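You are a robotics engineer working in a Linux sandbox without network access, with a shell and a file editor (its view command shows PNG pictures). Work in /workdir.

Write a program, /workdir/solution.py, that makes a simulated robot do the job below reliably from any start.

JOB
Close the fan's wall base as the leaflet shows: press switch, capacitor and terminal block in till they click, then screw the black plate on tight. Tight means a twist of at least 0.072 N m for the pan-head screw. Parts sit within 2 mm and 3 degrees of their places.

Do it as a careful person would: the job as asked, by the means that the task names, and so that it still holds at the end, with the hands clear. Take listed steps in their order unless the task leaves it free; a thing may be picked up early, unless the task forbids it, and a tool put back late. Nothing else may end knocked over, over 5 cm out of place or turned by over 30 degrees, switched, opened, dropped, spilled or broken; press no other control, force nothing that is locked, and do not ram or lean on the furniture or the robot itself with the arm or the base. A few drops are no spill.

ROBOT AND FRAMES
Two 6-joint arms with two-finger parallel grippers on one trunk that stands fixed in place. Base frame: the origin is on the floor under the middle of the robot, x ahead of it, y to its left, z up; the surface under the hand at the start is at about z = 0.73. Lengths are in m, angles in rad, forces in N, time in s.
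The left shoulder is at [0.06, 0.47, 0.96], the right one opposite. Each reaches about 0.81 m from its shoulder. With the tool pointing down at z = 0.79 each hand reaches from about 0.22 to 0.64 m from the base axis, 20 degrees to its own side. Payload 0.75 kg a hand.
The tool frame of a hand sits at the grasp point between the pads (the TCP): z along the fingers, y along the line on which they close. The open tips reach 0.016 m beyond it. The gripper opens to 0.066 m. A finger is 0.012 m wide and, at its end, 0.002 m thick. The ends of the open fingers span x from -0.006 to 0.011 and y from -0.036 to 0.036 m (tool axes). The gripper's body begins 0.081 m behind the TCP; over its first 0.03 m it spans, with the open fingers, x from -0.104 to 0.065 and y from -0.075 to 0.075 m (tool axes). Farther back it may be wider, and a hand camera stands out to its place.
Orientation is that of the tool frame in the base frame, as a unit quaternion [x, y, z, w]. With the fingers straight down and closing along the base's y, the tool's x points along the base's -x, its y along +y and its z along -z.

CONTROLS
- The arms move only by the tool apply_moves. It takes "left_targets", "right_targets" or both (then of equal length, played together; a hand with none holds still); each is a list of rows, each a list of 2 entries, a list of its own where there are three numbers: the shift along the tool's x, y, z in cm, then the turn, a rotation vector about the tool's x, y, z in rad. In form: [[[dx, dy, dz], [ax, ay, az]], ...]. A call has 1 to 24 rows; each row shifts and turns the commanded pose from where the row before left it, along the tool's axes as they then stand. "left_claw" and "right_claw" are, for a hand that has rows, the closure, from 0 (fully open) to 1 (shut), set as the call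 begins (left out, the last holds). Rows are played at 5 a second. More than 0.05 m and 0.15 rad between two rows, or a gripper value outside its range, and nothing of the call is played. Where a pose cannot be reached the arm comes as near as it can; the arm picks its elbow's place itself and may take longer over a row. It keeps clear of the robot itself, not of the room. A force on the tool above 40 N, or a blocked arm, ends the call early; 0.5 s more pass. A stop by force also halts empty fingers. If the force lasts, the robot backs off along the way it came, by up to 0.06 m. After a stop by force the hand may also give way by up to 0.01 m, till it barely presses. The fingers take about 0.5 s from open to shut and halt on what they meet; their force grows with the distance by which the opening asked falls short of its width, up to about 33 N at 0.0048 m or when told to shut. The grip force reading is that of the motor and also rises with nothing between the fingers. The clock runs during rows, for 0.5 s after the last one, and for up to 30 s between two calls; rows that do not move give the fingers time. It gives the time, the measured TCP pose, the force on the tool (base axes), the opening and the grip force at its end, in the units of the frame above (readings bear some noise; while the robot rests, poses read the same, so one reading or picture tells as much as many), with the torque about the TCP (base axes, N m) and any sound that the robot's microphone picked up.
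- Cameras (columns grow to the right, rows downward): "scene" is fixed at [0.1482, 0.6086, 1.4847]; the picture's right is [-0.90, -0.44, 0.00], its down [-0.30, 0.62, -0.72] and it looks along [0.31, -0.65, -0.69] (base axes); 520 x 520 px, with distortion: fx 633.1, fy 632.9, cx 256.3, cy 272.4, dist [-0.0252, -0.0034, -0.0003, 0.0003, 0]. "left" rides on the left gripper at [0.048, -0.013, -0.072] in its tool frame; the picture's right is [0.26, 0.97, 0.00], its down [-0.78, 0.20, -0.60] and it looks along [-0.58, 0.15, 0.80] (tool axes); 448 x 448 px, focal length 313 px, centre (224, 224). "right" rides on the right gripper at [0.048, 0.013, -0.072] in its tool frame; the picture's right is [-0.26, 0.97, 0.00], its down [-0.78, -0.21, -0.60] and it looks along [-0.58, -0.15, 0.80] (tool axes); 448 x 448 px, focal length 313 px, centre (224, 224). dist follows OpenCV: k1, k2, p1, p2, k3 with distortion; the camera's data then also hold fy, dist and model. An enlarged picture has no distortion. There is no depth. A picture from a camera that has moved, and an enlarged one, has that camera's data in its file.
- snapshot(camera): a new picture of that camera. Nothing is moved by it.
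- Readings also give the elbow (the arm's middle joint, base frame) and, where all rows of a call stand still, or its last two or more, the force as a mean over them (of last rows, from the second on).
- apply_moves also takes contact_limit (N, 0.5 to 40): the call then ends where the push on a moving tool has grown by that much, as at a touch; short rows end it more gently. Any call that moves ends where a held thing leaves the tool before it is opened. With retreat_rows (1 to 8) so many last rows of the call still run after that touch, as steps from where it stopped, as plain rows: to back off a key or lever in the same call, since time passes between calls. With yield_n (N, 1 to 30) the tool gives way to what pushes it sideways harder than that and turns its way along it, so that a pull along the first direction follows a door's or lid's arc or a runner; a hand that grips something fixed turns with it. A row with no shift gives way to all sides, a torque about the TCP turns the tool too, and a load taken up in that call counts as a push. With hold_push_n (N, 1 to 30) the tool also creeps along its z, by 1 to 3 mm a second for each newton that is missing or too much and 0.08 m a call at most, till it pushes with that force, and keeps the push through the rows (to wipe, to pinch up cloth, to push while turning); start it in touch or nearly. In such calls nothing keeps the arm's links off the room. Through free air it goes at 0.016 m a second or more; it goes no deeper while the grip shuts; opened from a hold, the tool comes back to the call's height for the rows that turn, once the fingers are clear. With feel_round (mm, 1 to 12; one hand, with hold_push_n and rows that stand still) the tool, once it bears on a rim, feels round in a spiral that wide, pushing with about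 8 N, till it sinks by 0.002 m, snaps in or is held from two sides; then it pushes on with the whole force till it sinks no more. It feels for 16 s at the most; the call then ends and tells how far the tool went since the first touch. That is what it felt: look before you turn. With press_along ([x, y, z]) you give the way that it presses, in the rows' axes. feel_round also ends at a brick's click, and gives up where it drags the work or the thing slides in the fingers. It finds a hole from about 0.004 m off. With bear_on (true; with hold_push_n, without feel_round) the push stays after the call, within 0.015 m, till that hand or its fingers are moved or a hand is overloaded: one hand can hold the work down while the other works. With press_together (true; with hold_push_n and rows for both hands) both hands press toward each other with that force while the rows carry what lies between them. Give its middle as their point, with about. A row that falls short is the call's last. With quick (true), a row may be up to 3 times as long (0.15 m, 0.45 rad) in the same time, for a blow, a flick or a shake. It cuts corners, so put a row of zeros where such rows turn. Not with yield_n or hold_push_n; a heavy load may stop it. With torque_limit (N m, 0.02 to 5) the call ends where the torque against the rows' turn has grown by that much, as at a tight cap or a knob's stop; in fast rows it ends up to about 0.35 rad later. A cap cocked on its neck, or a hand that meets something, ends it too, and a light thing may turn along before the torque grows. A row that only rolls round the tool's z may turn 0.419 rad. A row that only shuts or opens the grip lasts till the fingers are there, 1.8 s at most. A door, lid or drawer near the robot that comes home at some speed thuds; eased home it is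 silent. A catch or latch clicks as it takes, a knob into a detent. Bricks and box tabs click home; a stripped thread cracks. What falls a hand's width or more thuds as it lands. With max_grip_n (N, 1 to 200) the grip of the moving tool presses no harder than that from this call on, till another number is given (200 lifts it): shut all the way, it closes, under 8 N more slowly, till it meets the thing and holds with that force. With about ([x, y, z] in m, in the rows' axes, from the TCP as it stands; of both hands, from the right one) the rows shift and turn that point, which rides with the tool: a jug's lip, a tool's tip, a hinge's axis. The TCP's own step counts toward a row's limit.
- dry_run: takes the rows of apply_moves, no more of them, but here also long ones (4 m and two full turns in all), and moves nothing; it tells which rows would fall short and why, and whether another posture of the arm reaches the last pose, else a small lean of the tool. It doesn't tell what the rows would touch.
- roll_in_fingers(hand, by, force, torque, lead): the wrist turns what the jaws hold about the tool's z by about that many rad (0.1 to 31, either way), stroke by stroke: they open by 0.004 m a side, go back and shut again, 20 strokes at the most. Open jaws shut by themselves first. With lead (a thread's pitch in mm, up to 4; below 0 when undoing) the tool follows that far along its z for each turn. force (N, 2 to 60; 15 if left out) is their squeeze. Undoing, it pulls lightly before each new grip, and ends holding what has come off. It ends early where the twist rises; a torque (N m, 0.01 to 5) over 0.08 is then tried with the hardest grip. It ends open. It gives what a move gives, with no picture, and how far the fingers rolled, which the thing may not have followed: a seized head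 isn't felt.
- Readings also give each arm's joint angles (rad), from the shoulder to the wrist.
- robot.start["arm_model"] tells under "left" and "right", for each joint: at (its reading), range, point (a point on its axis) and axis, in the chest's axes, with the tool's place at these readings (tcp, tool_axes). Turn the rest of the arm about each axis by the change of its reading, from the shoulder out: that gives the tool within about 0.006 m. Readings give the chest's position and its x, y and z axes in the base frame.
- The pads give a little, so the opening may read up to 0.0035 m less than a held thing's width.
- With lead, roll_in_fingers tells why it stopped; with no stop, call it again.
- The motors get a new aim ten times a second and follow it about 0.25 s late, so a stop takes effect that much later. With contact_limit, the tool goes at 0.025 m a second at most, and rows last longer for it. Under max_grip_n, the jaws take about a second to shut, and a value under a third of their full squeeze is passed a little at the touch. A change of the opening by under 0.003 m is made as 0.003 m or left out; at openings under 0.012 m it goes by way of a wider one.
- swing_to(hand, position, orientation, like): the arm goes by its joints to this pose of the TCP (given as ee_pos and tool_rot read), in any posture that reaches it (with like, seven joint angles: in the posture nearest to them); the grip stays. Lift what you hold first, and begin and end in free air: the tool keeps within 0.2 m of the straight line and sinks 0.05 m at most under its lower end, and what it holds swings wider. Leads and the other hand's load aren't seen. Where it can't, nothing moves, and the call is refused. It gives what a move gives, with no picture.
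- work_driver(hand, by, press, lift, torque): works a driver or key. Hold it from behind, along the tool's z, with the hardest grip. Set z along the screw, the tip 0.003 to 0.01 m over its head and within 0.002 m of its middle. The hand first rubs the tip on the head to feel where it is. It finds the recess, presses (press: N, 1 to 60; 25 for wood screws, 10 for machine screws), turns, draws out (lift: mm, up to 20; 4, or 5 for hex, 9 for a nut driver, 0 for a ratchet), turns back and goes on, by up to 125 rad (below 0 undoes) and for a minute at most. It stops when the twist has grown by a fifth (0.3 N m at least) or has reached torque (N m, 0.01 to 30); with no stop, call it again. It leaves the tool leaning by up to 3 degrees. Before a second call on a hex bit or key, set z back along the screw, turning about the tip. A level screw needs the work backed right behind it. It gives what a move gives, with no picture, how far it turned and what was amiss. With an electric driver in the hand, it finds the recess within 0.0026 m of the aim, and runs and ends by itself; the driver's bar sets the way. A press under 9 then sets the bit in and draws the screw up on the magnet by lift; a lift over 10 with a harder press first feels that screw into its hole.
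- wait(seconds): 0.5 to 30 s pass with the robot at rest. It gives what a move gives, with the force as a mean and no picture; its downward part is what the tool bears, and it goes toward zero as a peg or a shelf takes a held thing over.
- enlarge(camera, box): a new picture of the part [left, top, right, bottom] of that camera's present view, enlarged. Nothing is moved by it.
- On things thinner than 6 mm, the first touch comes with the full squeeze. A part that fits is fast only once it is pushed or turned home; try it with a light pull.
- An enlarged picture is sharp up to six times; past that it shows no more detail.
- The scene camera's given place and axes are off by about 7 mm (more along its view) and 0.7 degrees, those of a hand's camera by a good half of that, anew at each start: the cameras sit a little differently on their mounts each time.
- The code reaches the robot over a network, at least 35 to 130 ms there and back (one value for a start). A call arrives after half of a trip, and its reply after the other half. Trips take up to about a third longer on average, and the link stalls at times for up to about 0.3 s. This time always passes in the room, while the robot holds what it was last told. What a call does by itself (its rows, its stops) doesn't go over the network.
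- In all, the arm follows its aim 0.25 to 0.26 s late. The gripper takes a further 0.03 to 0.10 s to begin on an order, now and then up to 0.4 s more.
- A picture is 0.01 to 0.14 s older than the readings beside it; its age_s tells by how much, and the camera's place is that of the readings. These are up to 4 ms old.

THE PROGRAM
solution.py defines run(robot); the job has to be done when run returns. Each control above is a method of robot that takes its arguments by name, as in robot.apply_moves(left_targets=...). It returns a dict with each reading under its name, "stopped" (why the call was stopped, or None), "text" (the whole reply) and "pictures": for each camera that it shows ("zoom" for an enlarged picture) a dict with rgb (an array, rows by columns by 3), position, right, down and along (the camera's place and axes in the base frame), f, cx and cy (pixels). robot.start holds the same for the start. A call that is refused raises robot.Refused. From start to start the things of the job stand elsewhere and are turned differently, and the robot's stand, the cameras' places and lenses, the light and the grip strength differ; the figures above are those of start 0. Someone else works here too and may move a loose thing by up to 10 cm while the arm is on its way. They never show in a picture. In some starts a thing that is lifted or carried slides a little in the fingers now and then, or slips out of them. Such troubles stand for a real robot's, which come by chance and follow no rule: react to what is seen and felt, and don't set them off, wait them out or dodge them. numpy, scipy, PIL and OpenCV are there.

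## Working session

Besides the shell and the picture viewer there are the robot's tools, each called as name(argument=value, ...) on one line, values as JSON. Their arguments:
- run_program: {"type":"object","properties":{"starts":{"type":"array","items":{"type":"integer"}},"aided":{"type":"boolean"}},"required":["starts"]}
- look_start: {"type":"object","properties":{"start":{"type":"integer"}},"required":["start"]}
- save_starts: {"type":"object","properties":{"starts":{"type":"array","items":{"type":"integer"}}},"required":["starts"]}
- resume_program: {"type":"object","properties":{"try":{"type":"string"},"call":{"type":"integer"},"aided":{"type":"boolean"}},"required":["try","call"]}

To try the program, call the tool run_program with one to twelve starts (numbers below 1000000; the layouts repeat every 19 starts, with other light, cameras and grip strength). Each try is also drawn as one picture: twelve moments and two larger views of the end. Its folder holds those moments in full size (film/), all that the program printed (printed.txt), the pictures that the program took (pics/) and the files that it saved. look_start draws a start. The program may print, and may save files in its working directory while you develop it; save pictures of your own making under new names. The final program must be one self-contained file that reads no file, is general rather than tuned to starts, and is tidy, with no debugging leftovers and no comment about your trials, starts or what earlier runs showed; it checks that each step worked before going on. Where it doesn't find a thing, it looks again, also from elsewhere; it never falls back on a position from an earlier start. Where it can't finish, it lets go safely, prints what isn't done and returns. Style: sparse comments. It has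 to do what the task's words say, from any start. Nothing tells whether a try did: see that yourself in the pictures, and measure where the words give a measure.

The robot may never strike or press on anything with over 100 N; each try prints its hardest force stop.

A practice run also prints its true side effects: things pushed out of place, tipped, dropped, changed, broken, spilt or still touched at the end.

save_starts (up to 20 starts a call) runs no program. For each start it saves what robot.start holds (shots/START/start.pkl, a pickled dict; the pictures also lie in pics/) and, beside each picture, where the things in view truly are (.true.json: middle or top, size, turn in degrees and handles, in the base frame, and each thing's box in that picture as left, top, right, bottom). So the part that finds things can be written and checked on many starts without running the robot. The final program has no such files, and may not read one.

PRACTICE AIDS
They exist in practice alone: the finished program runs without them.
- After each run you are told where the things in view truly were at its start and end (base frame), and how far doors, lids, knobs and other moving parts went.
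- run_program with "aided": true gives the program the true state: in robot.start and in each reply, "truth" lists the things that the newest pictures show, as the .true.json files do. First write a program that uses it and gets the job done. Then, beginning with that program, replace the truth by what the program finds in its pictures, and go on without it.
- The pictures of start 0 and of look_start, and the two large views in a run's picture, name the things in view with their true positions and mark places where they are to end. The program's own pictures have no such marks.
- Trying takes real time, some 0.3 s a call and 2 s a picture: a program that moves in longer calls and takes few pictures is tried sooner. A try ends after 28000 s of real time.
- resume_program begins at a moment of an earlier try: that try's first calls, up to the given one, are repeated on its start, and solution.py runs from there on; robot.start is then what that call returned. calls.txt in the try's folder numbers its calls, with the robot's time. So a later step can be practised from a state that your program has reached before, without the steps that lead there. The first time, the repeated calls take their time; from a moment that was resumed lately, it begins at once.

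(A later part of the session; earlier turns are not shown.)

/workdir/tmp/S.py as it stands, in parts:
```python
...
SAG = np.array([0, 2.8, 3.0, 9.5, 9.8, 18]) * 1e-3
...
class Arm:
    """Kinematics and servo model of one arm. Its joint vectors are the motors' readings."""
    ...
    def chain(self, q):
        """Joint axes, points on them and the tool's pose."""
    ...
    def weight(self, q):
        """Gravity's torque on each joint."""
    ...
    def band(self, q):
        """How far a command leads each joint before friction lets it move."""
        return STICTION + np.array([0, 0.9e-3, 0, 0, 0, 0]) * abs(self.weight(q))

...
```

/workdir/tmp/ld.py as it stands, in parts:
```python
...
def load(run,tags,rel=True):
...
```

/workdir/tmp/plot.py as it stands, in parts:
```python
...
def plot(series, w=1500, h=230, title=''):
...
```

View /workdir/tmp/out.png

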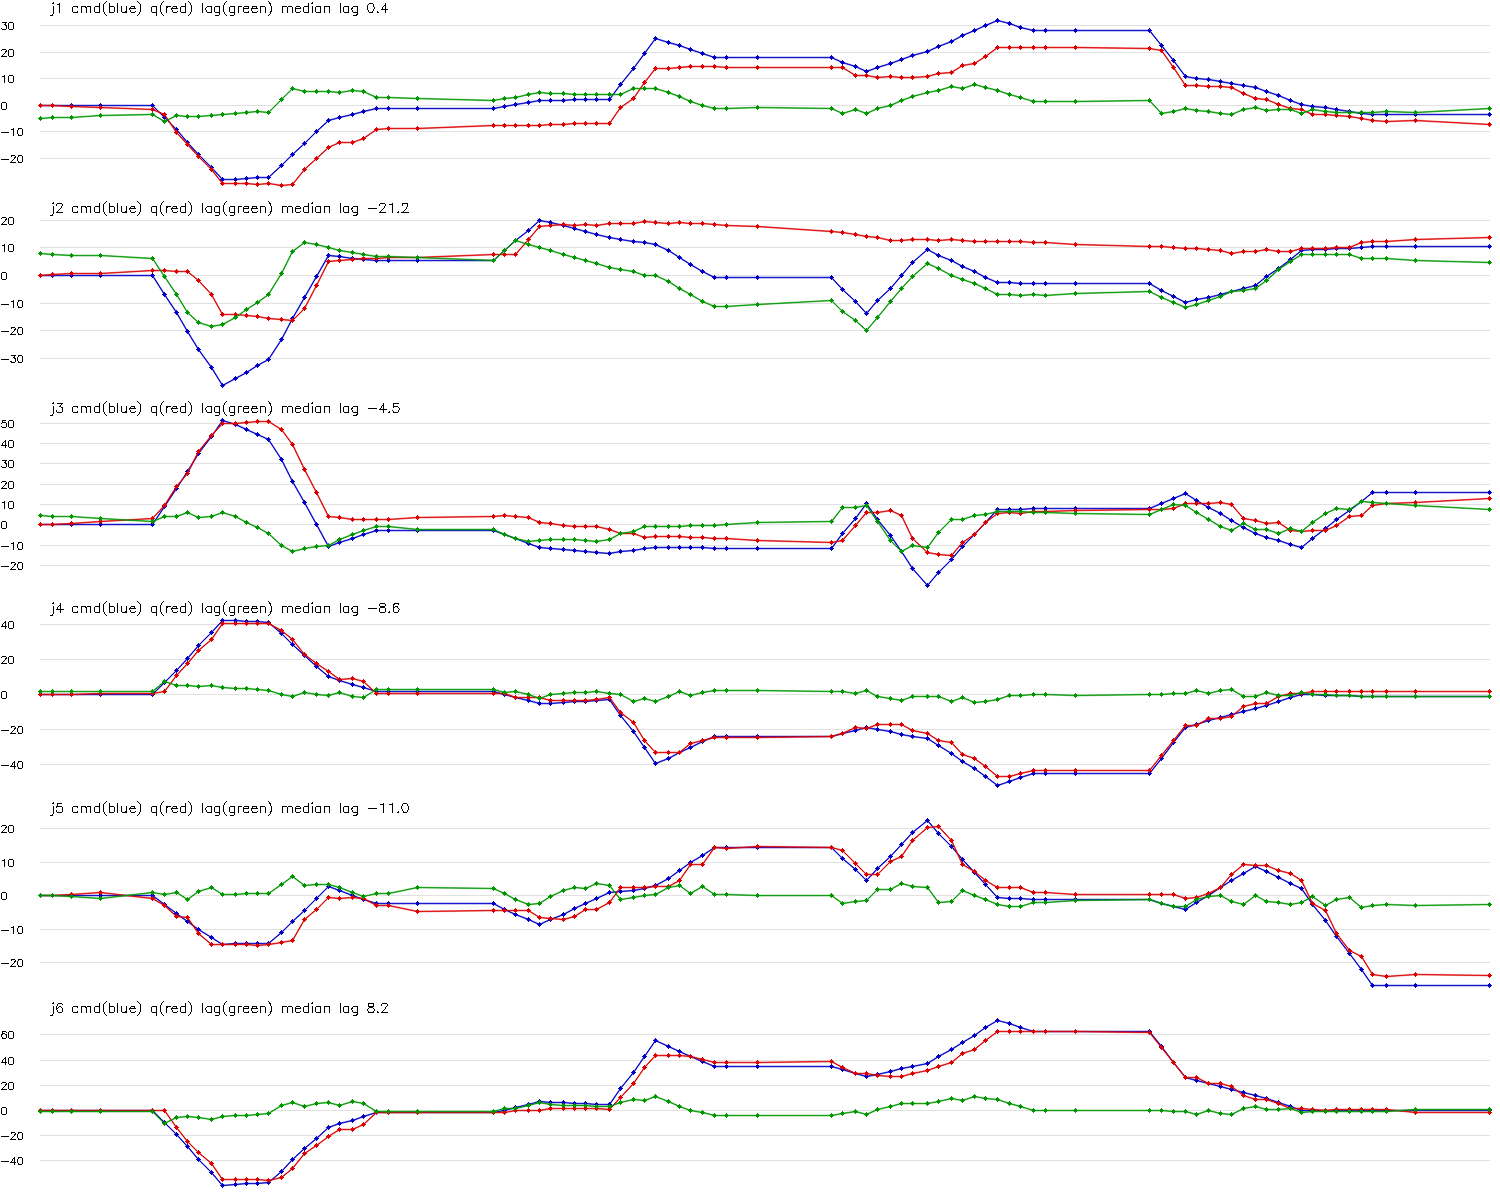

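```bash
cd /workdir/tmp && cat > t41.py <<'EOF'
from S import *; from plot import plot
st=pickle.load(open('/workdir/shots/4/start.pkl','rb')); arm=Arm('left',st)
rows=[]
for s in ('4','11'):
  A=pickle.load(open('/workdir/runs/037_start%s/servo.pkl'%s,'rb'))
  ims=[]
  for j in range(6):
    ser=[]
    for k in range(3):
        D=[d for d in A if d['k']==k]; c=np.array([d['cmd'] for d in D]); q=np.array([d['q'] for d in D]); sag=np.array([SAG*arm.weight(x) for x in q])
        m=np.array([d['kind']=='shift' for d in D[1:]])
        pull=((c[1:]+sag[1:]-q[:-1])[:,j]*1000)[m]; after=((c[1:]+sag[1:]-q[1:])[:,j]*1000)[m]
        ser.append((np.clip(pull,-28,28),np.clip(pull-after,-9,9),0))
        if s=='4' and j==1: print(k,arm.weight(q[0]),arm.band(q[0])*1000)
    ser.append((np.arange(-28,28.1,4),np.zeros(15),0))
    ims.append(plot(ser,w=750,h=230,title='start %s j%d: moved vs pull (ticks 4 mrad)'%(s,j+1)))
  rows.append(np.vstack(ims))
cv2.imwrite('out.png',np.hstack(rows))
EOF
python t41.py
```

```text
0 [0.   8.47 3.66 0.04 0.54 0.  ] [ 5.2  15.62  9.7   2.6   2.8   4.  ]
1 [ 0.    6.14  2.45  0.35 -0.23  0.  ] [ 5.2  13.53  9.7   2.6   2.8   4.  ]
2 [ 0.    7.89  3.34 -0.11  0.07  0.  ] [ 5.2  15.11  9.7   2.6   2.8   4.  ]
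```

View /workdir/tmp/out.png

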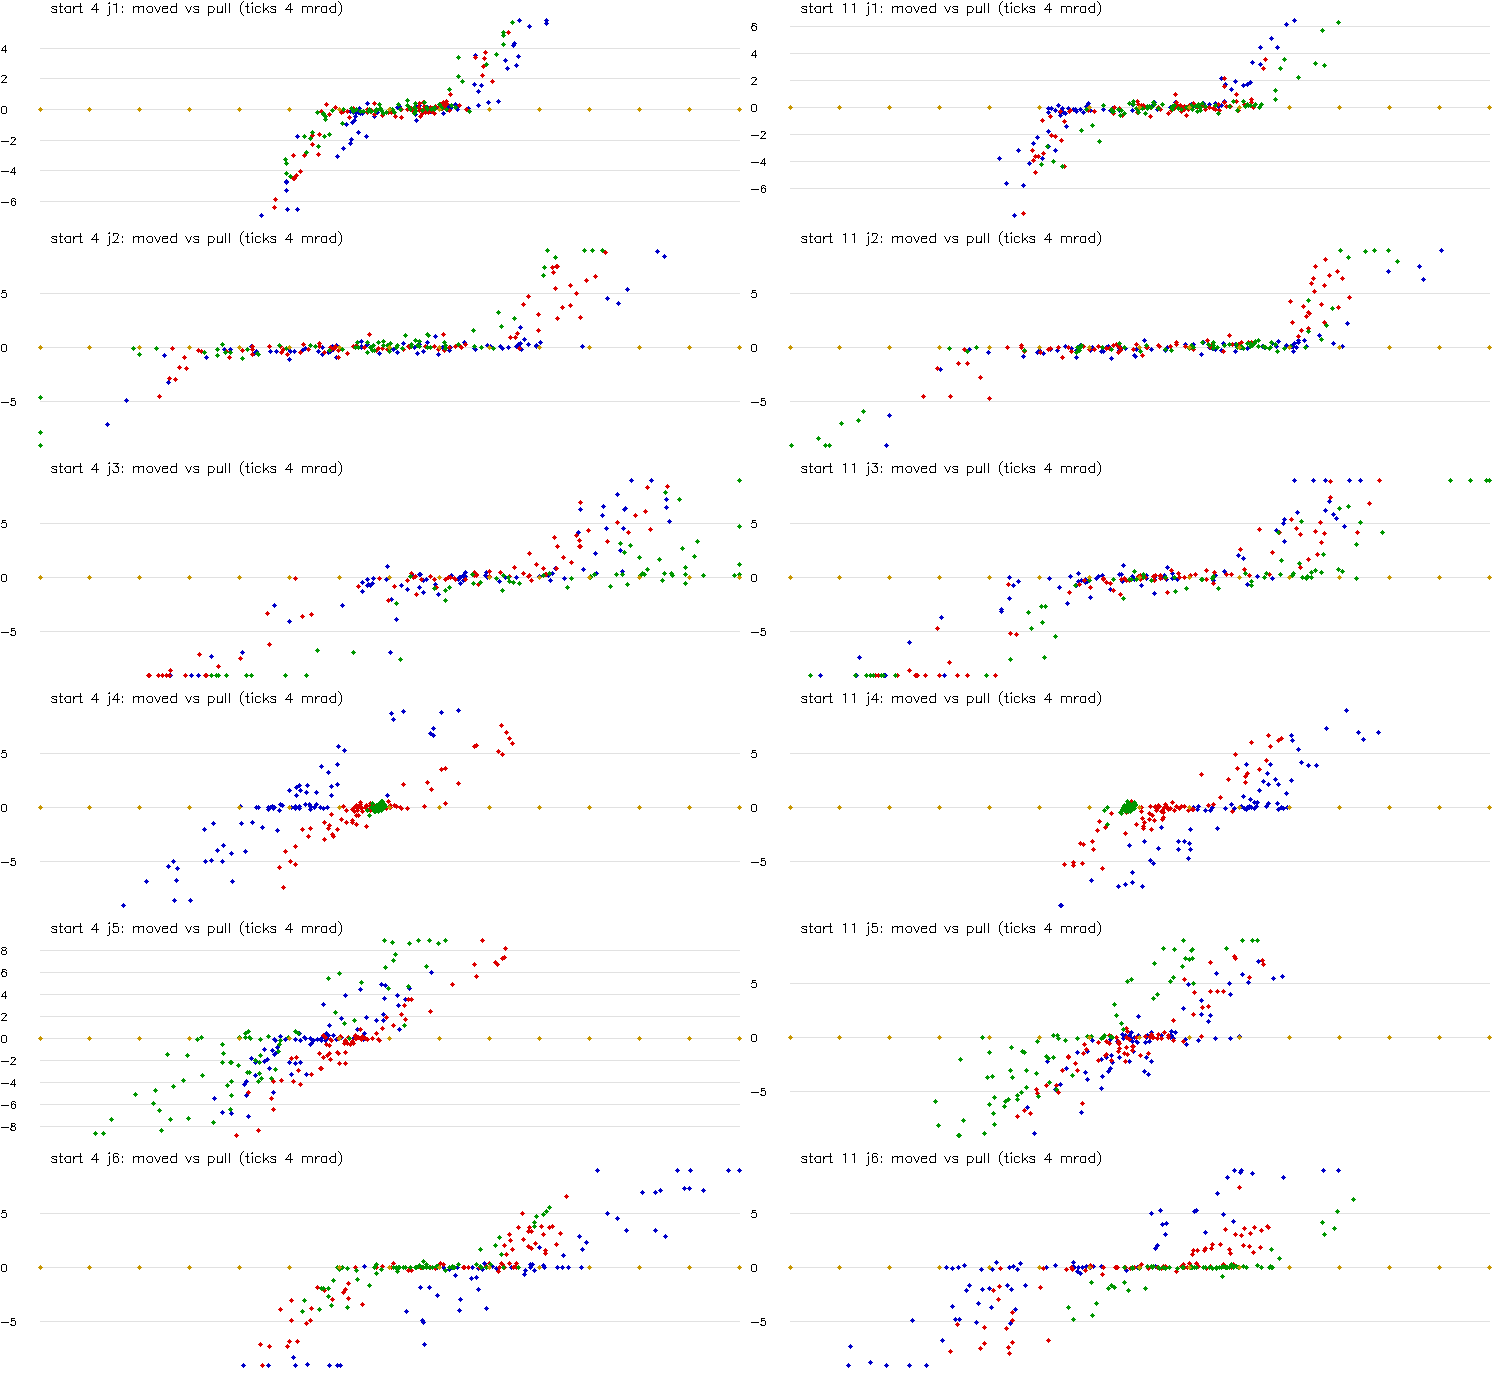

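```bash
cd /workdir/tmp && cat > t42.py <<'EOF'
from S import *
st=pickle.load(open('/workdir/shots/4/start.pkl','rb')); arm=Arm('left',st)
np.set_printoptions(precision=1,suppress=True,formatter={'float':lambda x:'%5.1f'%x})
A=pickle.load(open('/workdir/runs/037_start%s/servo.pkl'%sys.argv[1],'rb')); D=[d for d in A if d['k']==int(sys.argv[2])]
for a,b in zip(D,D[1:]):
    print(b['kind'][0],'%4.1f'%(b['t']-a['t']),'by',b['by']*1000,'dc',(b['cmd']-a['cmd'])*1000,'dq',(b['q']-a['q'])*1000,'pos',np.round(arm.chain(b['cmd'])[2][:3,3]*1000,2)%10)
EOF
python t42.py 4 2
```

```text
w  1.1 by [  0.0   0.0   0.0] dc [  0.0   0.0   0.0   0.0   0.0   0.0] dq [  0.1   0.4   0.2   0.4   0.2   0.0] pos [  9.2   5.6   6.8]
w  1.6 by [  0.0   0.0   0.0] dc [  0.0   0.0   0.0   0.0   0.0   0.0] dq [  0.3   1.7   0.4   0.1   0.1   0.1] pos [  9.2   5.6   6.8]
w  2.6 by [  0.0   0.0   0.0] dc [  0.0   0.0   0.0   0.0   0.0   0.0] dq [ -0.1   0.1   1.5  -0.1  -0.3  -0.0] pos [  9.2   5.6   6.8]
w  4.6 by [  0.0   0.0   0.0] dc [  0.0   0.0   0.0   0.0   0.0   0.0] dq [  1.1   1.2   0.8  -0.3  -1.1   1.8] pos [  9.2   5.6   6.8]
s  1.1 by [ -0.6  -0.3  -0.2] dc [  1.2  -0.2   1.3  -0.0  -1.0   1.3] dq [  2.2   0.6   2.0   0.1  -2.2   2.0] pos [  8.7   5.3   6.6]
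s  1.0 by [ -0.6  -0.3  -0.2] dc [  1.2  -0.2   1.3  -0.0  -1.0   1.3] dq [  0.0   0.2   0.3   0.0   0.1   0.0] pos [  8.1   4.9   6.4]
s  1.1 by [ -0.6  -0.3  -0.2] dc [  1.3  -0.2   1.3  -0.0  -1.0   1.3] dq [  1.8  -0.4   3.3  -0.0  -2.2   1.2] pos [  7.6   4.6   6.1]
s  1.0 by [ -0.6  -0.3  -0.2] dc [  1.3  -0.2   1.2  -0.0  -1.0   1.3] dq [  0.1   0.0   0.3   0.0   0.5   0.0] pos [  7.0   4.3   5.9]
s  1.0 by [ -0.6  -0.3  -0.2] dc [  1.3  -0.2   1.2  -0.0  -1.0   1.3] dq [ -0.1   0.5   2.6  -0.0  -4.3  -0.0] pos [  6.4   3.9   5.6]
s  1.1 by [ -0.6  -0.3  -0.2] dc [  1.3  -0.2   1.2  -0.0  -1.0   1.3] dq [  2.9  -0.0   0.4  -0.1   0.2   3.8] pos [  5.9   3.6   5.4]
s  1.0 by [ -0.8   2.9  -0.4] dc [ -2.7  -8.9  17.4   0.1  -8.5  -2.8] dq [  0.4  -0.2  13.6   0.0  -6.5   0.1] pos [  5.1   6.5   5.0]
s  1.0 by [ -0.8   2.9  -0.4] dc [ -2.8  -8.7  17.1   0.1  -8.4  -2.8] dq [ -0.1  -0.6  14.8   0.2  -5.0  -0.0] pos [  4.3   9.3   4.6]
s  1.1 by [ -0.8   2.9  -0.4] dc [ -2.8  -8.6  16.8   0.1  -8.2  -2.8] dq [ -0.9  -4.7  17.1   0.1  -8.7  -0.2] pos [  3.5   2.2   4.3]
s  1.0 by [ -0.8   2.9  -0.4] dc [ -2.8  -8.5  16.6   0.1  -8.1  -2.9] dq [ -2.4 -10.2  17.9  -0.2  -8.6  -3.7] pos [  2.7   5.1   3.9]
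s  1.0 by [ -0.8   2.9  -0.4] dc [ -2.9  -8.3  16.3   0.1  -8.0  -2.9] dq [ -1.5  -7.8  14.5   0.1  -7.3  -1.1] pos [  1.9   7.9   3.5]
s  1.1 by [  0.2  -1.5   0.2] dc [  1.7   3.8  -7.6  -0.0   3.8   1.8] dq [ -0.1  -0.1   0.1  -0.0   0.1  -0.0] pos [  2.1   6.5   3.7]
s  1.0 by [  0.2  -1.5   0.2] dc [  1.7   3.8  -7.6  -0.0   3.8   1.8] dq [ -0.1  -0.4   0.2   0.3   0.6  -0.0] pos [  2.4   5.0   3.9]
s  1.0 by [  0.2  -1.5   0.2] dc [  1.7   3.9  -7.7  -0.0   3.8   1.7] dq [  0.3  -0.6  -2.1  -0.2   2.4   0.1] pos [  2.6   3.5   4.1]
s  1.1 by [ -1.6   2.5   0.5] dc [ -1.0 -10.6  17.1   0.0  -6.5  -1.1] dq [ -0.0  -0.1  -0.6   0.4  -1.4   0.5] pos [  0.9   6.0   4.7]
s  1.1 by [ -1.6   2.5   0.5] dc [ -1.0 -10.5  16.9   0.0  -6.4  -1.1] dq [  0.0  -9.6  20.0  -0.0  -8.4  -0.0] pos [  9.3   8.4   5.2]
s  1.0 by [ -1.6   2.5   0.5] dc [ -1.1 -10.4  16.6   0.0  -6.2  -1.1] dq [ -0.0 -11.6  18.7   0.0  -7.3  -0.0] pos [  7.6   0.9   5.7]
s  1.1 by [ -1.6   2.5   0.5] dc [ -1.1 -10.3  16.4   0.0  -6.1  -1.1] dq [ -0.0 -10.6  14.0  -0.0  -3.4  -0.6] pos [  6.0   3.3   6.2]
s  1.0 by [ -1.6   2.5   0.5] dc [ -1.1 -10.2  16.2   0.0  -6.0  -1.1] dq [ -1.7 -12.3  18.6  -0.0  -7.4  -1.6] pos [  4.3   5.8   6.8]
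w  1.1 by [  0.0   0.0   0.0] dc [  0.0   0.0   0.0   0.0   0.0   0.0] dq [ -0.1  -0.8   0.9  -0.0  -0.7  -0.0] pos [  4.3   5.8   6.8]
w  2.7 by [  0.0   0.0   0.0] dc [  0.0   0.0   0.0   0.0   0.0   0.0] dq [ -0.2  -1.1   1.3  -0.1  -0.1  -0.0] pos [  4.3   5.8   6.8]
w  6.6 by [  0.0   0.0   0.0] dc [  0.0   0.0   0.0   0.0   0.0   0.0] dq [ -0.9  -2.5   2.6   0.2  -0.2  -0.2] pos [  4.3   5.8   6.8]
s  1.0 by [  1.9  -2.3  -0.2] dc [  0.5  10.1 -17.0  -0.0   6.9   0.5] dq [ -0.2  -0.2  -6.9  -0.0   5.1  -0.0] pos [  6.3   3.5   6.5]
s  1.1 by [  1.9  -2.3  -0.2] dc [  0.5  10.2 -17.2  -0.0   7.0   0.5] dq [  0.3   1.5 -16.6   0.3   6.5   0.0] pos [  8.2   1.2   6.3]
s  1.0 by [  1.9  -2.3  -0.2] dc [  0.5  10.3 -17.4  -0.0   7.2   0.5] dq [  0.0  10.0 -17.3  -0.4   7.1   0.0] pos [  0.1   8.9   6.0]
s  1.0 by [  1.9  -2.3  -0.2] dc [  0.4  10.4 -17.7  -0.0   7.3   0.5] dq [ -0.2   9.9 -18.5  -0.1   7.6  -0.0] pos [  2.0   6.6   5.8]
s  1.1 by [  1.9  -2.3  -0.2] dc [  0.4  10.5 -18.0  -0.0   7.4   0.5] dq [ -0.2  11.8 -19.8  -0.1   8.7  -0.0] pos [  3.9   4.3   5.5]
s  1.0 by [  1.0  -2.5   1.3] dc [  2.1   7.1 -17.2  -0.1  10.1   2.1] dq [ -0.1   7.4 -15.4   0.3   8.7  -0.0] pos [  4.9   1.8   6.8]
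s  1.1 by [  1.0  -2.5   1.3] dc [  2.1   7.2 -17.5  -0.1  10.2   2.1] dq [  1.3   6.6 -19.3  -0.4  11.2   0.3] pos [  5.9   9.2   8.1]
s  1.0 by [  1.0  -2.5   1.3] dc [  2.1   7.4 -17.8  -0.1  10.4   2.1] dq [  3.4   8.3 -21.1  -0.3  13.2   2.8] pos [  6.9   6.7   9.3]
s  1.0 by [  1.0  -2.5   1.3] dc [  2.0   7.5 -18.1  -0.1  10.5   2.1] dq [  0.1  11.4 -21.2   0.6  11.4   0.3] pos [  7.8   4.2   0.6]
s  1.1 by [ -2.0  -1.7  -1.5] dc [  5.0   1.1   3.2  -0.1  -4.4   5.0] dq [  5.0   0.6   0.1  -0.2  -1.6   5.5] pos [  5.8   2.5   9.1]
s  1.1 by [ -2.0  -1.7  -1.5] dc [  5.0   1.2   3.1  -0.1  -4.3   5.0] dq [  4.3   1.2  -0.6  -0.0  -5.9   4.9] pos [  3.8   0.8   7.6]
s  1.1 by [ -2.0  -1.7  -1.5] dc [  5.0   1.3   3.0  -0.1  -4.3   5.1] dq [  5.7   1.1   0.2   0.0  -4.3   5.1] pos [  1.9   9.2   6.1]
s  1.0 by [ -0.2   0.2  -0.6] dc [ -0.0  -0.2   2.6   0.0  -2.4  -0.0] dq [  0.1   0.3   0.2   0.0  -0.1   0.0] pos [  1.7   9.4   5.5]
s  1.0 by [ -0.2   0.2  -0.6] dc [ -0.0  -0.2   2.6   0.0  -2.4  -0.0] dq [  0.3   1.1   0.2  -0.4  -1.4   1.7] pos [  1.5   9.6   4.8]
s  1.1 by [ -0.2   0.2  -0.6] dc [ -0.0  -0.2   2.6   0.0  -2.4  -0.0] dq [ -0.0  -0.1   1.2   0.2  -4.7   0.3] pos [  1.3   9.8   4.2]
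s  1.1 by [ -0.2   0.2  -0.6] dc [ -0.0  -0.2   2.6   0.0  -2.4  -0.0] dq [  0.2   0.1   4.7   0.1  -3.8   0.0] pos [  1.1   0.0   3.5]
s  1.0 by [ -0.2   0.2  -0.6] dc [ -0.0  -0.2   2.6   0.0  -2.4  -0.0] dq [  0.0   0.2   0.3   0.0   0.1   0.0] pos [  1.0   0.3   2.9]
w  1.1 by [  0.0   0.0   0.0] dc [  0.0   0.0   0.0   0.0   0.0   0.0] dq [  0.0  -0.2   1.1   0.0  -0.6   0.0] pos [  1.0   0.3   2.9]
w  2.7 by [  0.0   0.0   0.0] dc [  0.0   0.0   0.0   0.0   0.0   0.0] dq [  0.2   1.0  -0.1   0.0  -0.0   0.0] pos [  1.0   0.3   2.9]
w  6.6 by [  0.0   0.0   0.0] dc [  0.0   0.0   0.0   0.0   0.0   0.0] dq [  0.6   1.5   1.9   0.6  -0.3   0.1] pos [  1.0   0.3   2.9]
s  1.0 by [  0.7   0.1  -0.1] dc [ -1.1   1.6  -2.4   0.0   0.8  -1.1] dq [  0.2  -0.3   0.9  -0.3  -0.5   0.1] pos [  1.7   0.3   2.8]
s  1.1 by [  0.7   0.1  -0.1] dc [ -1.1   1.6  -2.4   0.0   0.8  -1.1] dq [  0.0   0.0   0.3   0.0   0.1   0.0] pos [  2.4   0.4   2.6]
s  1.0 by [  0.7   0.1  -0.1] dc [ -1.1   1.6  -2.4   0.0   0.8  -1.1] dq [ -0.0   0.6  -0.8  -0.0   0.6   0.0] pos [  3.0   0.5   2.5]
s  1.0 by [  0.7   0.1  -0.1] dc [ -1.1   1.6  -2.4   0.0   0.8  -1.1] dq [ -0.1   0.0  -0.0   0.3   0.0  -0.0] pos [  3.7   0.6   2.4]
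s  1.0 by [  1.2   1.1   2.5] dc [ -3.3  -3.0  -3.3   0.1   6.3  -3.3] dq [ -0.3  -0.3   0.4  -0.7   5.5  -0.3] pos [  4.9   1.8   4.8]
s  1.1 by [  1.2   1.1   2.5] dc [ -3.3  -2.9  -3.4   0.1   6.4  -3.3] dq [ -3.6   0.4  -1.2   0.2   6.0  -3.9] pos [  6.2   2.9   7.3]
s  1.0 by [  1.2   1.1   2.5] dc [ -3.3  -2.9  -3.5   0.1   6.4  -3.3] dq [ -4.4   0.1  -0.6   0.0   1.3  -2.7] pos [  7.4   4.1   9.8]
s  1.1 by [  1.2   1.1   2.5] dc [ -3.3  -2.8  -3.6   0.1   6.5  -3.3] dq [ -1.8   0.2  -1.0  -0.3   4.8  -1.9] pos [  8.6   5.2   2.3]
s  1.0 by [  1.2   1.1   2.5] dc [ -3.3  -2.7  -3.8   0.1   6.5  -3.3] dq [ -3.3  -1.0  -7.5   0.5   9.9  -3.1] pos [  9.9   6.3   4.8]
s  1.1 by [  1.2   1.1   2.5] dc [ -3.3  -2.7  -3.9   0.1   6.6  -3.3] dq [ -4.2   0.3  -1.2   0.1   4.6  -4.0] pos [  1.1   7.5   7.3]
s  1.0 by [ -0.9  -0.3  -1.1] dc [  1.7  -0.1   4.2  -0.0  -4.1   1.7] dq [ -0.1  -0.1  -0.4  -0.0  -0.2  -0.0] pos [  0.2   7.2   6.1]
s  1.0 by [ -0.9  -0.3  -1.1] dc [  1.7  -0.1   4.2  -0.0  -4.1   1.7] dq [ -0.3  -0.7  -0.1  -0.0  -3.9  -0.1] pos [  9.3   6.8   5.0]
s  1.1 by [ -0.9  -0.3  -1.1] dc [  1.7  -0.1   4.1  -0.0  -4.1   1.7] dq [  0.2  -0.5   2.3  -0.2  -6.5   0.1] pos [  8.4   6.5   3.8]
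s  1.0 by [ -0.9  -0.3  -1.1] dc [  1.7  -0.1   4.1  -0.0  -4.1   1.7] dq [  0.0  -0.5   0.7   0.0  -0.1   0.0] pos [  7.5   6.1   2.7]
s  1.1 by [  0.1   0.1  -1.5] dc [ -0.2   1.7   2.2   0.0  -3.9  -0.3] dq [  0.5  -0.6   7.8   0.2  -7.6   0.1] pos [  7.6   6.2   1.2]
s  1.0 by [  0.1   0.1  -1.5] dc [ -0.2   1.7   2.1   0.0  -3.9  -0.3] dq [ -0.1  -0.1   0.3  -0.0  -1.5  -0.0] pos [  7.6   6.3   9.7]
s  1.0 by [  0.1   0.1  -1.5] dc [ -0.2   1.7   2.1   0.0  -3.8  -0.3] dq [ -0.3   0.2   0.2  -0.4  -5.1  -0.0] pos [  7.7   6.4   8.2]
s  1.1 by [  0.1   0.1  -1.5] dc [ -0.2   1.8   2.1   0.0  -3.8  -0.3] dq [  0.1  -0.2   1.9   0.1  -3.1   0.0] pos [  7.8   6.5   6.7]
s  1.0 by [  0.1   0.1  -1.5] dc [ -0.2   1.8   2.0   0.0  -3.8  -0.3] dq [ -0.0  -0.0   0.4   0.0  -2.5  -0.0] pos [  7.9   6.6   5.2]
s  1.1 by [  0.1   0.1  -1.5] dc [ -0.2   1.8   2.0   0.0  -3.8  -0.3] dq [  0.6   0.5  -0.3  -0.3  -2.1   0.1] pos [  8.0   6.7   3.7]
w  1.1 by [  0.0   0.0   0.0] dc [  0.0   0.0   0.0   0.0   0.0   0.0] dq [  0.1   0.1   0.1   0.0   0.0   0.0] pos [  8.0   6.7   3.7]
w  2.6 by [  0.0   0.0   0.0] dc [  0.0   0.0   0.0   0.0   0.0   0.0] dq [  0.2   0.1   0.4  -0.2   0.2  -0.5] pos [  8.0   6.7   3.7]
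w  6.8 by [  0.0   0.0   0.0] dc [  0.0   0.0   0.0   0.0   0.0   0.0] dq [ -0.1  -0.5   2.7   0.3  -1.3  -0.0] pos [  8.0   6.7   3.7]
s  1.0 by [ -0.9  -2.3   1.7] dc [  4.4   1.9  -9.2  -0.1   7.4   4.4] dq [  0.2   0.2  -0.4  -0.3   1.7   0.1] pos [  7.1   4.3   5.4]
s  1.1 by [ -0.9  -2.3   1.7] dc [  4.3   2.0  -9.4  -0.1   7.4   4.4] dq [  4.8   0.1  -2.4  -0.0   6.6   4.2] pos [  6.2   2.0   7.0]
s  1.0 by [ -0.9  -2.3   1.7] dc [  4.3   2.1  -9.6  -0.1   7.5   4.4] dq [  3.6   0.4 -10.4   0.0   8.7   4.7] pos [  5.4   9.7   8.7]
s  1.0 by [  0.8   0.7  -1.1] dc [ -2.0   1.6   1.0   0.0  -2.5  -2.0] dq [  0.1   0.3  -0.9   0.1   0.5   0.0] pos [  6.2   0.3   7.6]
s  1.1 by [  0.8   0.7  -1.1] dc [ -2.0   1.6   0.9   0.0  -2.5  -2.0] dq [  0.0   0.1   0.2   0.2  -3.6   0.3] pos [  7.0   1.0   6.5]
s  1.0 by [  0.8   0.7  -1.1] dc [ -2.0   1.6   0.9   0.0  -2.5  -2.0] dq [ -0.1  -0.1  -0.4  -0.1  -2.8  -0.3] pos [  7.8   1.6   5.5]
s  1.1 by [  0.8   0.7  -1.1] dc [ -2.0   1.6   0.9   0.0  -2.5  -2.0] dq [  0.1   2.7  -0.1   0.1  -0.5   0.3] pos [  8.6   2.3   4.4]
s  1.0 by [  0.8   0.7  -1.1] dc [ -2.0   1.6   0.9   0.0  -2.5  -2.0] dq [ -0.5   2.0  -0.0   0.2  -2.0  -0.1] pos [  9.4   2.9   3.3]
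s  1.0 by [  0.8   0.7  -1.1] dc [ -2.0   1.6   0.8   0.0  -2.5  -2.0] dq [ -2.8   3.2  -0.6  -0.3  -3.1  -1.9] pos [  0.2   3.6   2.2]
s  1.0 by [ -0.0   0.6  -0.4] dc [ -0.7  -1.0   3.3   0.0  -2.3  -0.7] dq [ -0.1   0.1  -1.0   0.0  -3.2  -0.0] pos [  0.2   4.1   1.8]
s  1.1 by [ -0.0   0.6  -0.4] dc [ -0.7  -1.0   3.3   0.0  -2.3  -0.7] dq [ -0.2   0.0   3.1  -0.0  -3.7  -1.9] pos [  0.2   4.7   1.4]
s  1.0 by [ -0.0   0.6  -0.4] dc [ -0.7  -1.0   3.3   0.0  -2.3  -0.7] dq [ -0.2   0.2   0.3  -0.1   0.1  -0.0] pos [  0.2   5.3   1.0]
s  1.1 by [ -0.0   0.6  -0.4] dc [ -0.7  -1.0   3.3   0.0  -2.3  -0.8] dq [ -1.9  -0.1   1.6  -0.1  -2.2  -1.2] pos [  0.1   5.8   0.6]
s  1.0 by [ -0.0   0.6  -0.4] dc [ -0.7  -1.0   3.3   0.0  -2.3  -0.8] dq [ -0.6   0.3   7.2   0.2  -3.9  -0.1] pos [  0.1   6.4   0.2]
s  1.0 by [ -0.0   0.6  -0.4] dc [ -0.7  -1.0   3.2   0.0  -2.3  -0.8] dq [ -1.7  -0.3   3.0   0.0  -1.2  -3.6] pos [  0.1   7.0   9.8]
s  1.1 by [  0.0  -1.4   0.6] dc [  1.8   2.8  -7.2  -0.0   4.4   1.9] dq [ -0.1   0.1   0.2  -0.0   0.0  -0.0] pos [  0.1   5.6   0.4]
s  1.0 by [  0.0  -1.4   0.6] dc [  1.8   2.8  -7.3  -0.0   4.5   1.8] dq [  0.0  -0.0   0.1  -0.0   1.2   0.0] pos [  0.1   4.2   1.0]
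s  1.1 by [  0.0  -1.4   0.6] dc [  1.8   2.8  -7.3  -0.0   4.5   1.8] dq [  0.1   0.0  -6.8   0.2   9.1  -0.3] pos [  0.1   2.9   1.6]
w  1.1 by [  0.0   0.0   0.0] dc [  0.0   0.0   0.0   0.0   0.0   0.0] dq [  0.1   0.2  -0.7   0.0  -0.1   0.0] pos [  0.1   2.9   1.6]
w  2.6 by [  0.0   0.0   0.0] dc [  0.0   0.0   0.0   0.0   0.0   0.0] dq [  0.1   0.4  -1.6   0.0   0.3   0.0] pos [  0.1   2.9   1.6]
w  6.7 by [  0.0   0.0   0.0] dc [  0.0   0.0   0.0   0.0   0.0   0.0] dq [  1.0   1.0  -2.7  -0.2  -0.3   0.2] pos [  0.1   2.9   1.6]
```

```bash
cd /workdir/tmp && cat > t43.py <<'EOF'
from S import *
st=pickle.load(open('/workdir/shots/4/start.pkl','rb')); arm=Arm('left',st)
np.set_printoptions(precision=1,suppress=True,formatter={'float':lambda x:'%6.2f'%x})
A=pickle.load(open('/workdir/runs/037_start%s/servo.pkl'%sys.argv[1],'rb')); D=[d for d in A if d['k']==int(sys.argv[2])]
for a,b in list(zip(D,D[1:]))[:int(sys.argv[3])]:
    print(b['kind'][0],'%4.1f'%(b['t']-a['t']),'by',b['by']*1000,'dpos',(np.array(b['pos'])-a['pos'])*1000,'draw',(np.delete(b['raw'],2)-np.delete(a['raw'],2))*1000,'dquat',(np.array(b['quat'])-a['quat'])*1000)
print(D[3]['pos'],D[3]['raw'],D[3]['quat'])
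EOF
python t43.py 4 2 30;python t43.py 11 0 30
```

```text
w  1.1 by [  0.00   0.00   0.00] dpos [ -0.20   0.00  -0.30] draw [  0.00   0.00   0.00   0.00   0.00   0.00] dquat [  0.00   0.00  -1.00  -1.00]
w  1.6 by [  0.00   0.00   0.00] dpos [ -0.40   0.10  -1.00] draw [  0.00   2.00   0.00   0.00   0.00   0.00] dquat [  0.00   0.00   0.00   0.00]
w  2.6 by [  0.00   0.00   0.00] dpos [ -0.20   0.30  -0.50] draw [  0.00   0.00   2.00   0.00   0.00   0.00] dquat [  0.00   0.00   0.00  -1.00]
w  4.6 by [  0.00   0.00   0.00] dpos [ -0.50  -0.20  -0.80] draw [  2.00   2.00   0.00   0.00  -2.00   2.00] dquat [  0.00   0.00   0.00   0.00]
s  1.1 by [ -0.57  -0.34  -0.23] dpos [ -0.90  -0.70  -0.90] draw [  2.00   0.00   3.00   0.00  -1.00   2.00] dquat [  0.00   0.00   0.00   0.00]
s  1.0 by [ -0.57  -0.34  -0.23] dpos [ -0.10   0.10  -0.20] draw [  0.00   0.00   0.00   0.00   0.00   0.00] dquat [  0.00   0.00   0.00   0.00]
s  1.1 by [ -0.57  -0.34  -0.23] dpos [ -1.00  -0.30  -0.70] draw [  2.00   0.00   4.00   0.00  -2.00   1.00] dquat [  0.00   0.00   0.00  -1.00]
s  1.0 by [ -0.57  -0.34  -0.23] dpos [ -0.20   0.10  -0.10] draw [  0.00   0.00   0.00   0.00   0.00   0.00] dquat [  0.00   0.00   0.00  -1.00]
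s  1.0 by [ -0.57  -0.34  -0.23] dpos [  0.10   0.00  -1.00] draw [  0.00   0.00   3.00   0.00  -4.00   0.00] dquat [  0.00   0.00   0.00   0.00]
s  1.1 by [ -0.57  -0.34  -0.23] dpos [ -1.20  -0.90  -0.10] draw [  3.00   0.00   0.00   0.00   0.00   4.00] dquat [  0.00   0.00   0.00   0.00]
s  1.0 by [ -0.79   2.87  -0.38] dpos [ -2.10   1.90  -3.70] draw [  0.00   0.00  13.00   0.00  -7.00   0.00] dquat [  0.00   0.00   0.00  -3.00]
s  1.0 by [ -0.79   2.87  -0.38] dpos [ -2.40   2.50  -3.80] draw [  0.00   0.00  15.00   0.00  -5.00   0.00] dquat [  0.00   0.00  -1.00  -4.00]
s  1.1 by [ -0.79   2.87  -0.38] dpos [ -1.80   2.50  -2.40] draw [ -2.00  -6.00  16.00   0.00  -9.00   0.00] dquat [  0.00   0.00   0.00  -2.00]
s  1.0 by [ -0.79   2.87  -0.38] dpos [ -0.90   2.80   0.20] draw [ -1.00 -10.00  19.00   0.00  -8.00  -4.00] dquat [  0.00   0.00   0.00   0.00]
s  1.0 by [ -0.79   2.87  -0.38] dpos [ -1.00   2.10  -0.10] draw [ -2.00  -9.00  14.00   0.00  -7.00  -1.00] dquat [  0.00   0.00   0.00   1.00]
s  1.1 by [  0.22  -1.47   0.21] dpos [  0.00   0.10   0.00] draw [  0.00   0.00   0.00   0.00   0.00   0.00] dquat [  0.00   0.00   0.00   0.00]
s  1.0 by [  0.22  -1.47   0.21] dpos [ -0.10   0.10   0.20] draw [  0.00   0.00   0.00   0.00   0.00   0.00] dquat [  0.00   0.00  -1.00  -1.00]
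s  1.0 by [  0.22  -1.47   0.21] dpos [  0.10  -0.30   0.90] draw [  0.00   0.00  -1.00   0.00   3.00   0.00] dquat [  0.00   0.00   1.00   0.00]
s  1.1 by [ -1.65   2.45   0.52] dpos [  0.30  -0.40   0.20] draw [  0.00   0.00   0.00   0.00  -1.00   0.00] dquat [ -1.00   1.00   0.00   1.00]
s  1.1 by [ -1.65   2.45   0.52] dpos [ -2.50   2.60  -0.70] draw [  0.00 -10.00  19.00   0.00  -9.00   0.00] dquat [  0.00   0.00   0.00  -1.00]
s  1.0 by [ -1.65   2.45   0.52] dpos [ -2.20   2.30   0.70] draw [  0.00 -11.00  19.00   0.00  -7.00   0.00] dquat [  0.00   0.00   0.00   1.00]
s  1.1 by [ -1.65   2.45   0.52] dpos [ -1.80   1.90   1.50] draw [  0.00 -10.00  14.00   0.00  -4.00   0.00] dquat [  1.00  -1.00  -1.00  -1.00]
s  1.0 by [ -1.65   2.45   0.52] dpos [ -1.60   2.80   1.00] draw [ -2.00 -12.00  19.00   0.00  -7.00  -2.00] dquat [  0.00   1.00   1.00   1.00]
w  1.1 by [  0.00   0.00   0.00] dpos [  0.00   0.10   0.10] draw [  0.00  -2.00   0.00   0.00  -1.00   0.00] dquat [  0.00   0.00   0.00   0.00]
w  2.7 by [  0.00   0.00   0.00] dpos [ -0.10   0.30   0.20] draw [  0.00   0.00   2.00   0.00   0.00   0.00] dquat [  0.00   0.00   0.00   0.00]
w  6.6 by [  0.00   0.00   0.00] dpos [ -0.10   0.60   0.50] draw [ -2.00  -4.00   2.00   0.00   0.00   0.00] dquat [  0.00   0.00   0.00   0.00]
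s  1.0 by [  1.92  -2.30  -0.24] dpos [  0.90  -0.80   2.00] draw [  0.00   0.00  -7.00   0.00   5.00   0.00] dquat [  0.00   0.00   0.00   1.00]
s  1.1 by [  1.92  -2.30  -0.24] dpos [  2.50  -2.90   3.80] draw [  0.00   2.00 -16.00   0.00   7.00   0.00] dquat [  0.00   0.00   0.00   5.00]
s  1.0 by [  1.92  -2.30  -0.24] dpos [  2.10  -2.10  -0.20] draw [  0.00   9.00 -18.00   0.00   7.00   0.00] dquat [  0.00   0.00   1.00   0.00]
s  1.0 by [  1.92  -2.30  -0.24] dpos [  2.30  -2.20   0.20] draw [  0.00  10.00 -19.00   0.00   7.00   0.00] dquat [  0.00   0.00   0.00   0.00]
[0.4208, 0.098, 0.8598] [0.799, 0.679, 0.0, 1.22, 0.003, 1.246, -1.002] [0.783, 0.622, -0.002, -0.001]
w  1.0 by [  0.00   0.00   0.00] dpos [  0.00   0.20  -0.40] draw [  0.00   0.00   0.00   0.00   0.00   0.00] dquat [  0.00   0.00   0.00  -1.00]
w  1.6 by [  0.00   0.00   0.00] dpos [ -0.10   0.20  -0.50] draw [  0.00   0.00   2.00   0.00   0.00   0.00] dquat [  0.00   0.00   0.00   0.00]
w  2.5 by [  0.00   0.00   0.00] dpos [  0.10   0.40  -1.20] draw [  0.00   2.00   0.00   0.00   0.00   0.00] dquat [  0.00   1.00   1.00  -1.00]
w  4.5 by [  0.00   0.00   0.00] dpos [  0.30   0.60  -1.20] draw [ -1.00   2.00   2.00   0.00  -2.00   0.00] dquat [  0.00   0.00   0.00   0.00]
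s  1.0 by [  1.09   2.59   1.04] dpos [  0.90   3.30  -3.40] draw [ -4.00   0.00  10.00   0.00  -3.00   2.00] dquat [ -2.00   2.00   2.00  -3.00]
s  0.9 by [  1.09   2.59   1.04] dpos [  2.10   2.90  -1.80] draw [ -7.00   0.00   6.00   3.00  -2.00  -2.00] dquat [ -2.00   2.00   1.00  -2.00]
s  1.0 by [  1.09   2.59   1.04] dpos [ -0.80   3.00  -3.90] draw [ -2.00  -2.00  10.00   4.00  -4.00  -5.00] dquat [  0.00   1.00   2.00  -2.00]
s  0.9 by [  1.09   2.59   1.04] dpos [  1.60   3.00  -1.90] draw [ -5.00   0.00   5.00   7.00   0.00 -12.00] dquat [  1.00   1.00   2.00  -2.00]
s  1.0 by [  1.09   2.59   1.04] dpos [  0.60   1.80   1.60] draw [ -3.00  -5.00   7.00   6.00   0.00  -9.00] dquat [  0.00   0.00  -1.00   0.00]
s  0.9 by [  1.09   2.59   1.04] dpos [  0.20   2.80   1.70] draw [ -4.00 -11.00  12.00   7.00  -3.00  -7.00] dquat [  0.00   0.00  -1.00  -1.00]
s  1.0 by [  0.18  -0.42  -0.53] dpos [  0.00   0.10   0.10] draw [  0.00   0.00   0.00   0.00   0.00   0.00] dquat [  0.00   0.00   0.00   0.00]
s  0.9 by [  0.18  -0.42  -0.53] dpos [  0.20  -0.20   0.30] draw [  0.00   0.00   0.00   0.00  -2.00   0.00] dquat [  0.00   0.00   0.00   1.00]
s  0.9 by [  0.18  -0.42  -0.53] dpos [  0.10   0.10   0.10] draw [  0.00  -1.00   0.00   0.00   0.00   0.00] dquat [  0.00   0.00   0.00   0.00]
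s  1.0 by [  0.18  -0.42  -0.53] dpos [  0.10   0.10   0.40] draw [ -2.00   0.00   0.00   0.00   0.00   0.00] dquat [ -1.00   0.00   0.00   0.00]
s  0.9 by [ -0.76  -2.72  -1.00] dpos [  0.90  -0.50   1.50] draw [  0.00   0.00  -3.00  -3.00   2.00   0.00] dquat [  2.00  -1.00   0.00   2.00]
s  1.0 by [ -0.76  -2.72  -1.00] dpos [  1.40  -1.70   2.70] draw [  0.00   0.00  -7.00  -5.00   0.00   5.00] dquat [ -2.00  -1.00   0.00   3.00]
s  0.9 by [ -0.76  -2.72  -1.00] dpos [  1.70  -1.70   0.70] draw [  2.00   7.00 -14.00  -7.00   5.00   9.00] dquat [ -2.00   1.00   0.00   1.00]
s  1.0 by [ -0.76  -2.72  -1.00] dpos [ -0.90  -3.20  -1.50] draw [  5.00   8.00 -14.00  -7.00   5.00  12.00] dquat [  0.00   0.00   0.00   0.00]
s  0.9 by [ -0.76  -2.72  -1.00] dpos [ -0.20  -2.60  -0.60] draw [  2.00   9.00 -10.00  -4.00   6.00   5.00] dquat [  0.00   0.00   0.00   0.00]
s  0.9 by [ -0.64  -0.11  -0.26] dpos [ -0.70  -0.60  -0.40] draw [  4.00   0.00  -2.00  -3.00   0.00   4.00] dquat [  0.00   0.00   0.00   0.00]
s  1.0 by [ -0.64  -0.11  -0.26] dpos [ -0.70  -0.40  -0.20] draw [  1.00   2.00   0.00  -4.00   0.00   5.00] dquat [  0.00   0.00   0.00   0.00]
s  0.9 by [ -0.64  -0.11  -0.26] dpos [  0.00  -0.20   0.00] draw [  0.00   0.00   0.00   0.00  -2.00   0.00] dquat [  0.00   0.00   0.00   0.00]
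s  1.0 by [ -0.64  -0.11  -0.26] dpos [ -0.30  -0.60   0.00] draw [  2.00   0.00   0.00  -3.00   0.00   4.00] dquat [  0.00   0.00   0.00   0.00]
w  1.0 by [  0.00   0.00   0.00] dpos [ -0.10  -0.20   0.00] draw [  0.00   0.00   0.00   0.00   0.00   0.00] dquat [  0.00   0.00   0.00   0.00]
w  2.5 by [  0.00   0.00   0.00] dpos [ -0.10  -0.20  -0.10] draw [  0.00   0.00  -2.00   0.00   0.00   0.00] dquat [  0.00   0.00   0.00   0.00]
w  6.6 by [  0.00   0.00   0.00] dpos [ -0.60  -0.50  -0.40] draw [  0.00   1.00   0.00   0.00   0.00   0.00] dquat [  0.00   0.00   0.00   0.00]
s  0.9 by [ -0.08  -0.60  -1.37] dpos [  0.00  -0.30   0.20] draw [  2.00   0.00   0.00   0.00  -2.00   0.00] dquat [  0.00  -1.00  -1.00   1.00]
s  1.0 by [ -0.08  -0.60  -1.37] dpos [  0.20  -0.10   0.10] draw [  0.00   0.00   0.00  -4.00  -2.00   3.00] dquat [  0.00   0.00   0.00   1.00]
s  0.9 by [ -0.08  -0.60  -1.37] dpos [ -0.30   0.10  -3.80] draw [  0.00   7.00  -2.00   0.00   0.00   2.00] dquat [  0.00   1.00   2.00  -2.00]
s  1.0 by [ -0.08  -0.60  -1.37] dpos [ -0.80  -0.70  -1.10] draw [  2.00   2.00   0.00  -5.00  -1.00   5.00] dquat [  0.00   0.00   0.00   0.00]
[0.4297, -0.0604, 0.8606] [0.977, 0.74, 0.0, 1.274, -0.113, 0.426, 0.157] [0.41, 0.844, -0.151, 0.311]
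```

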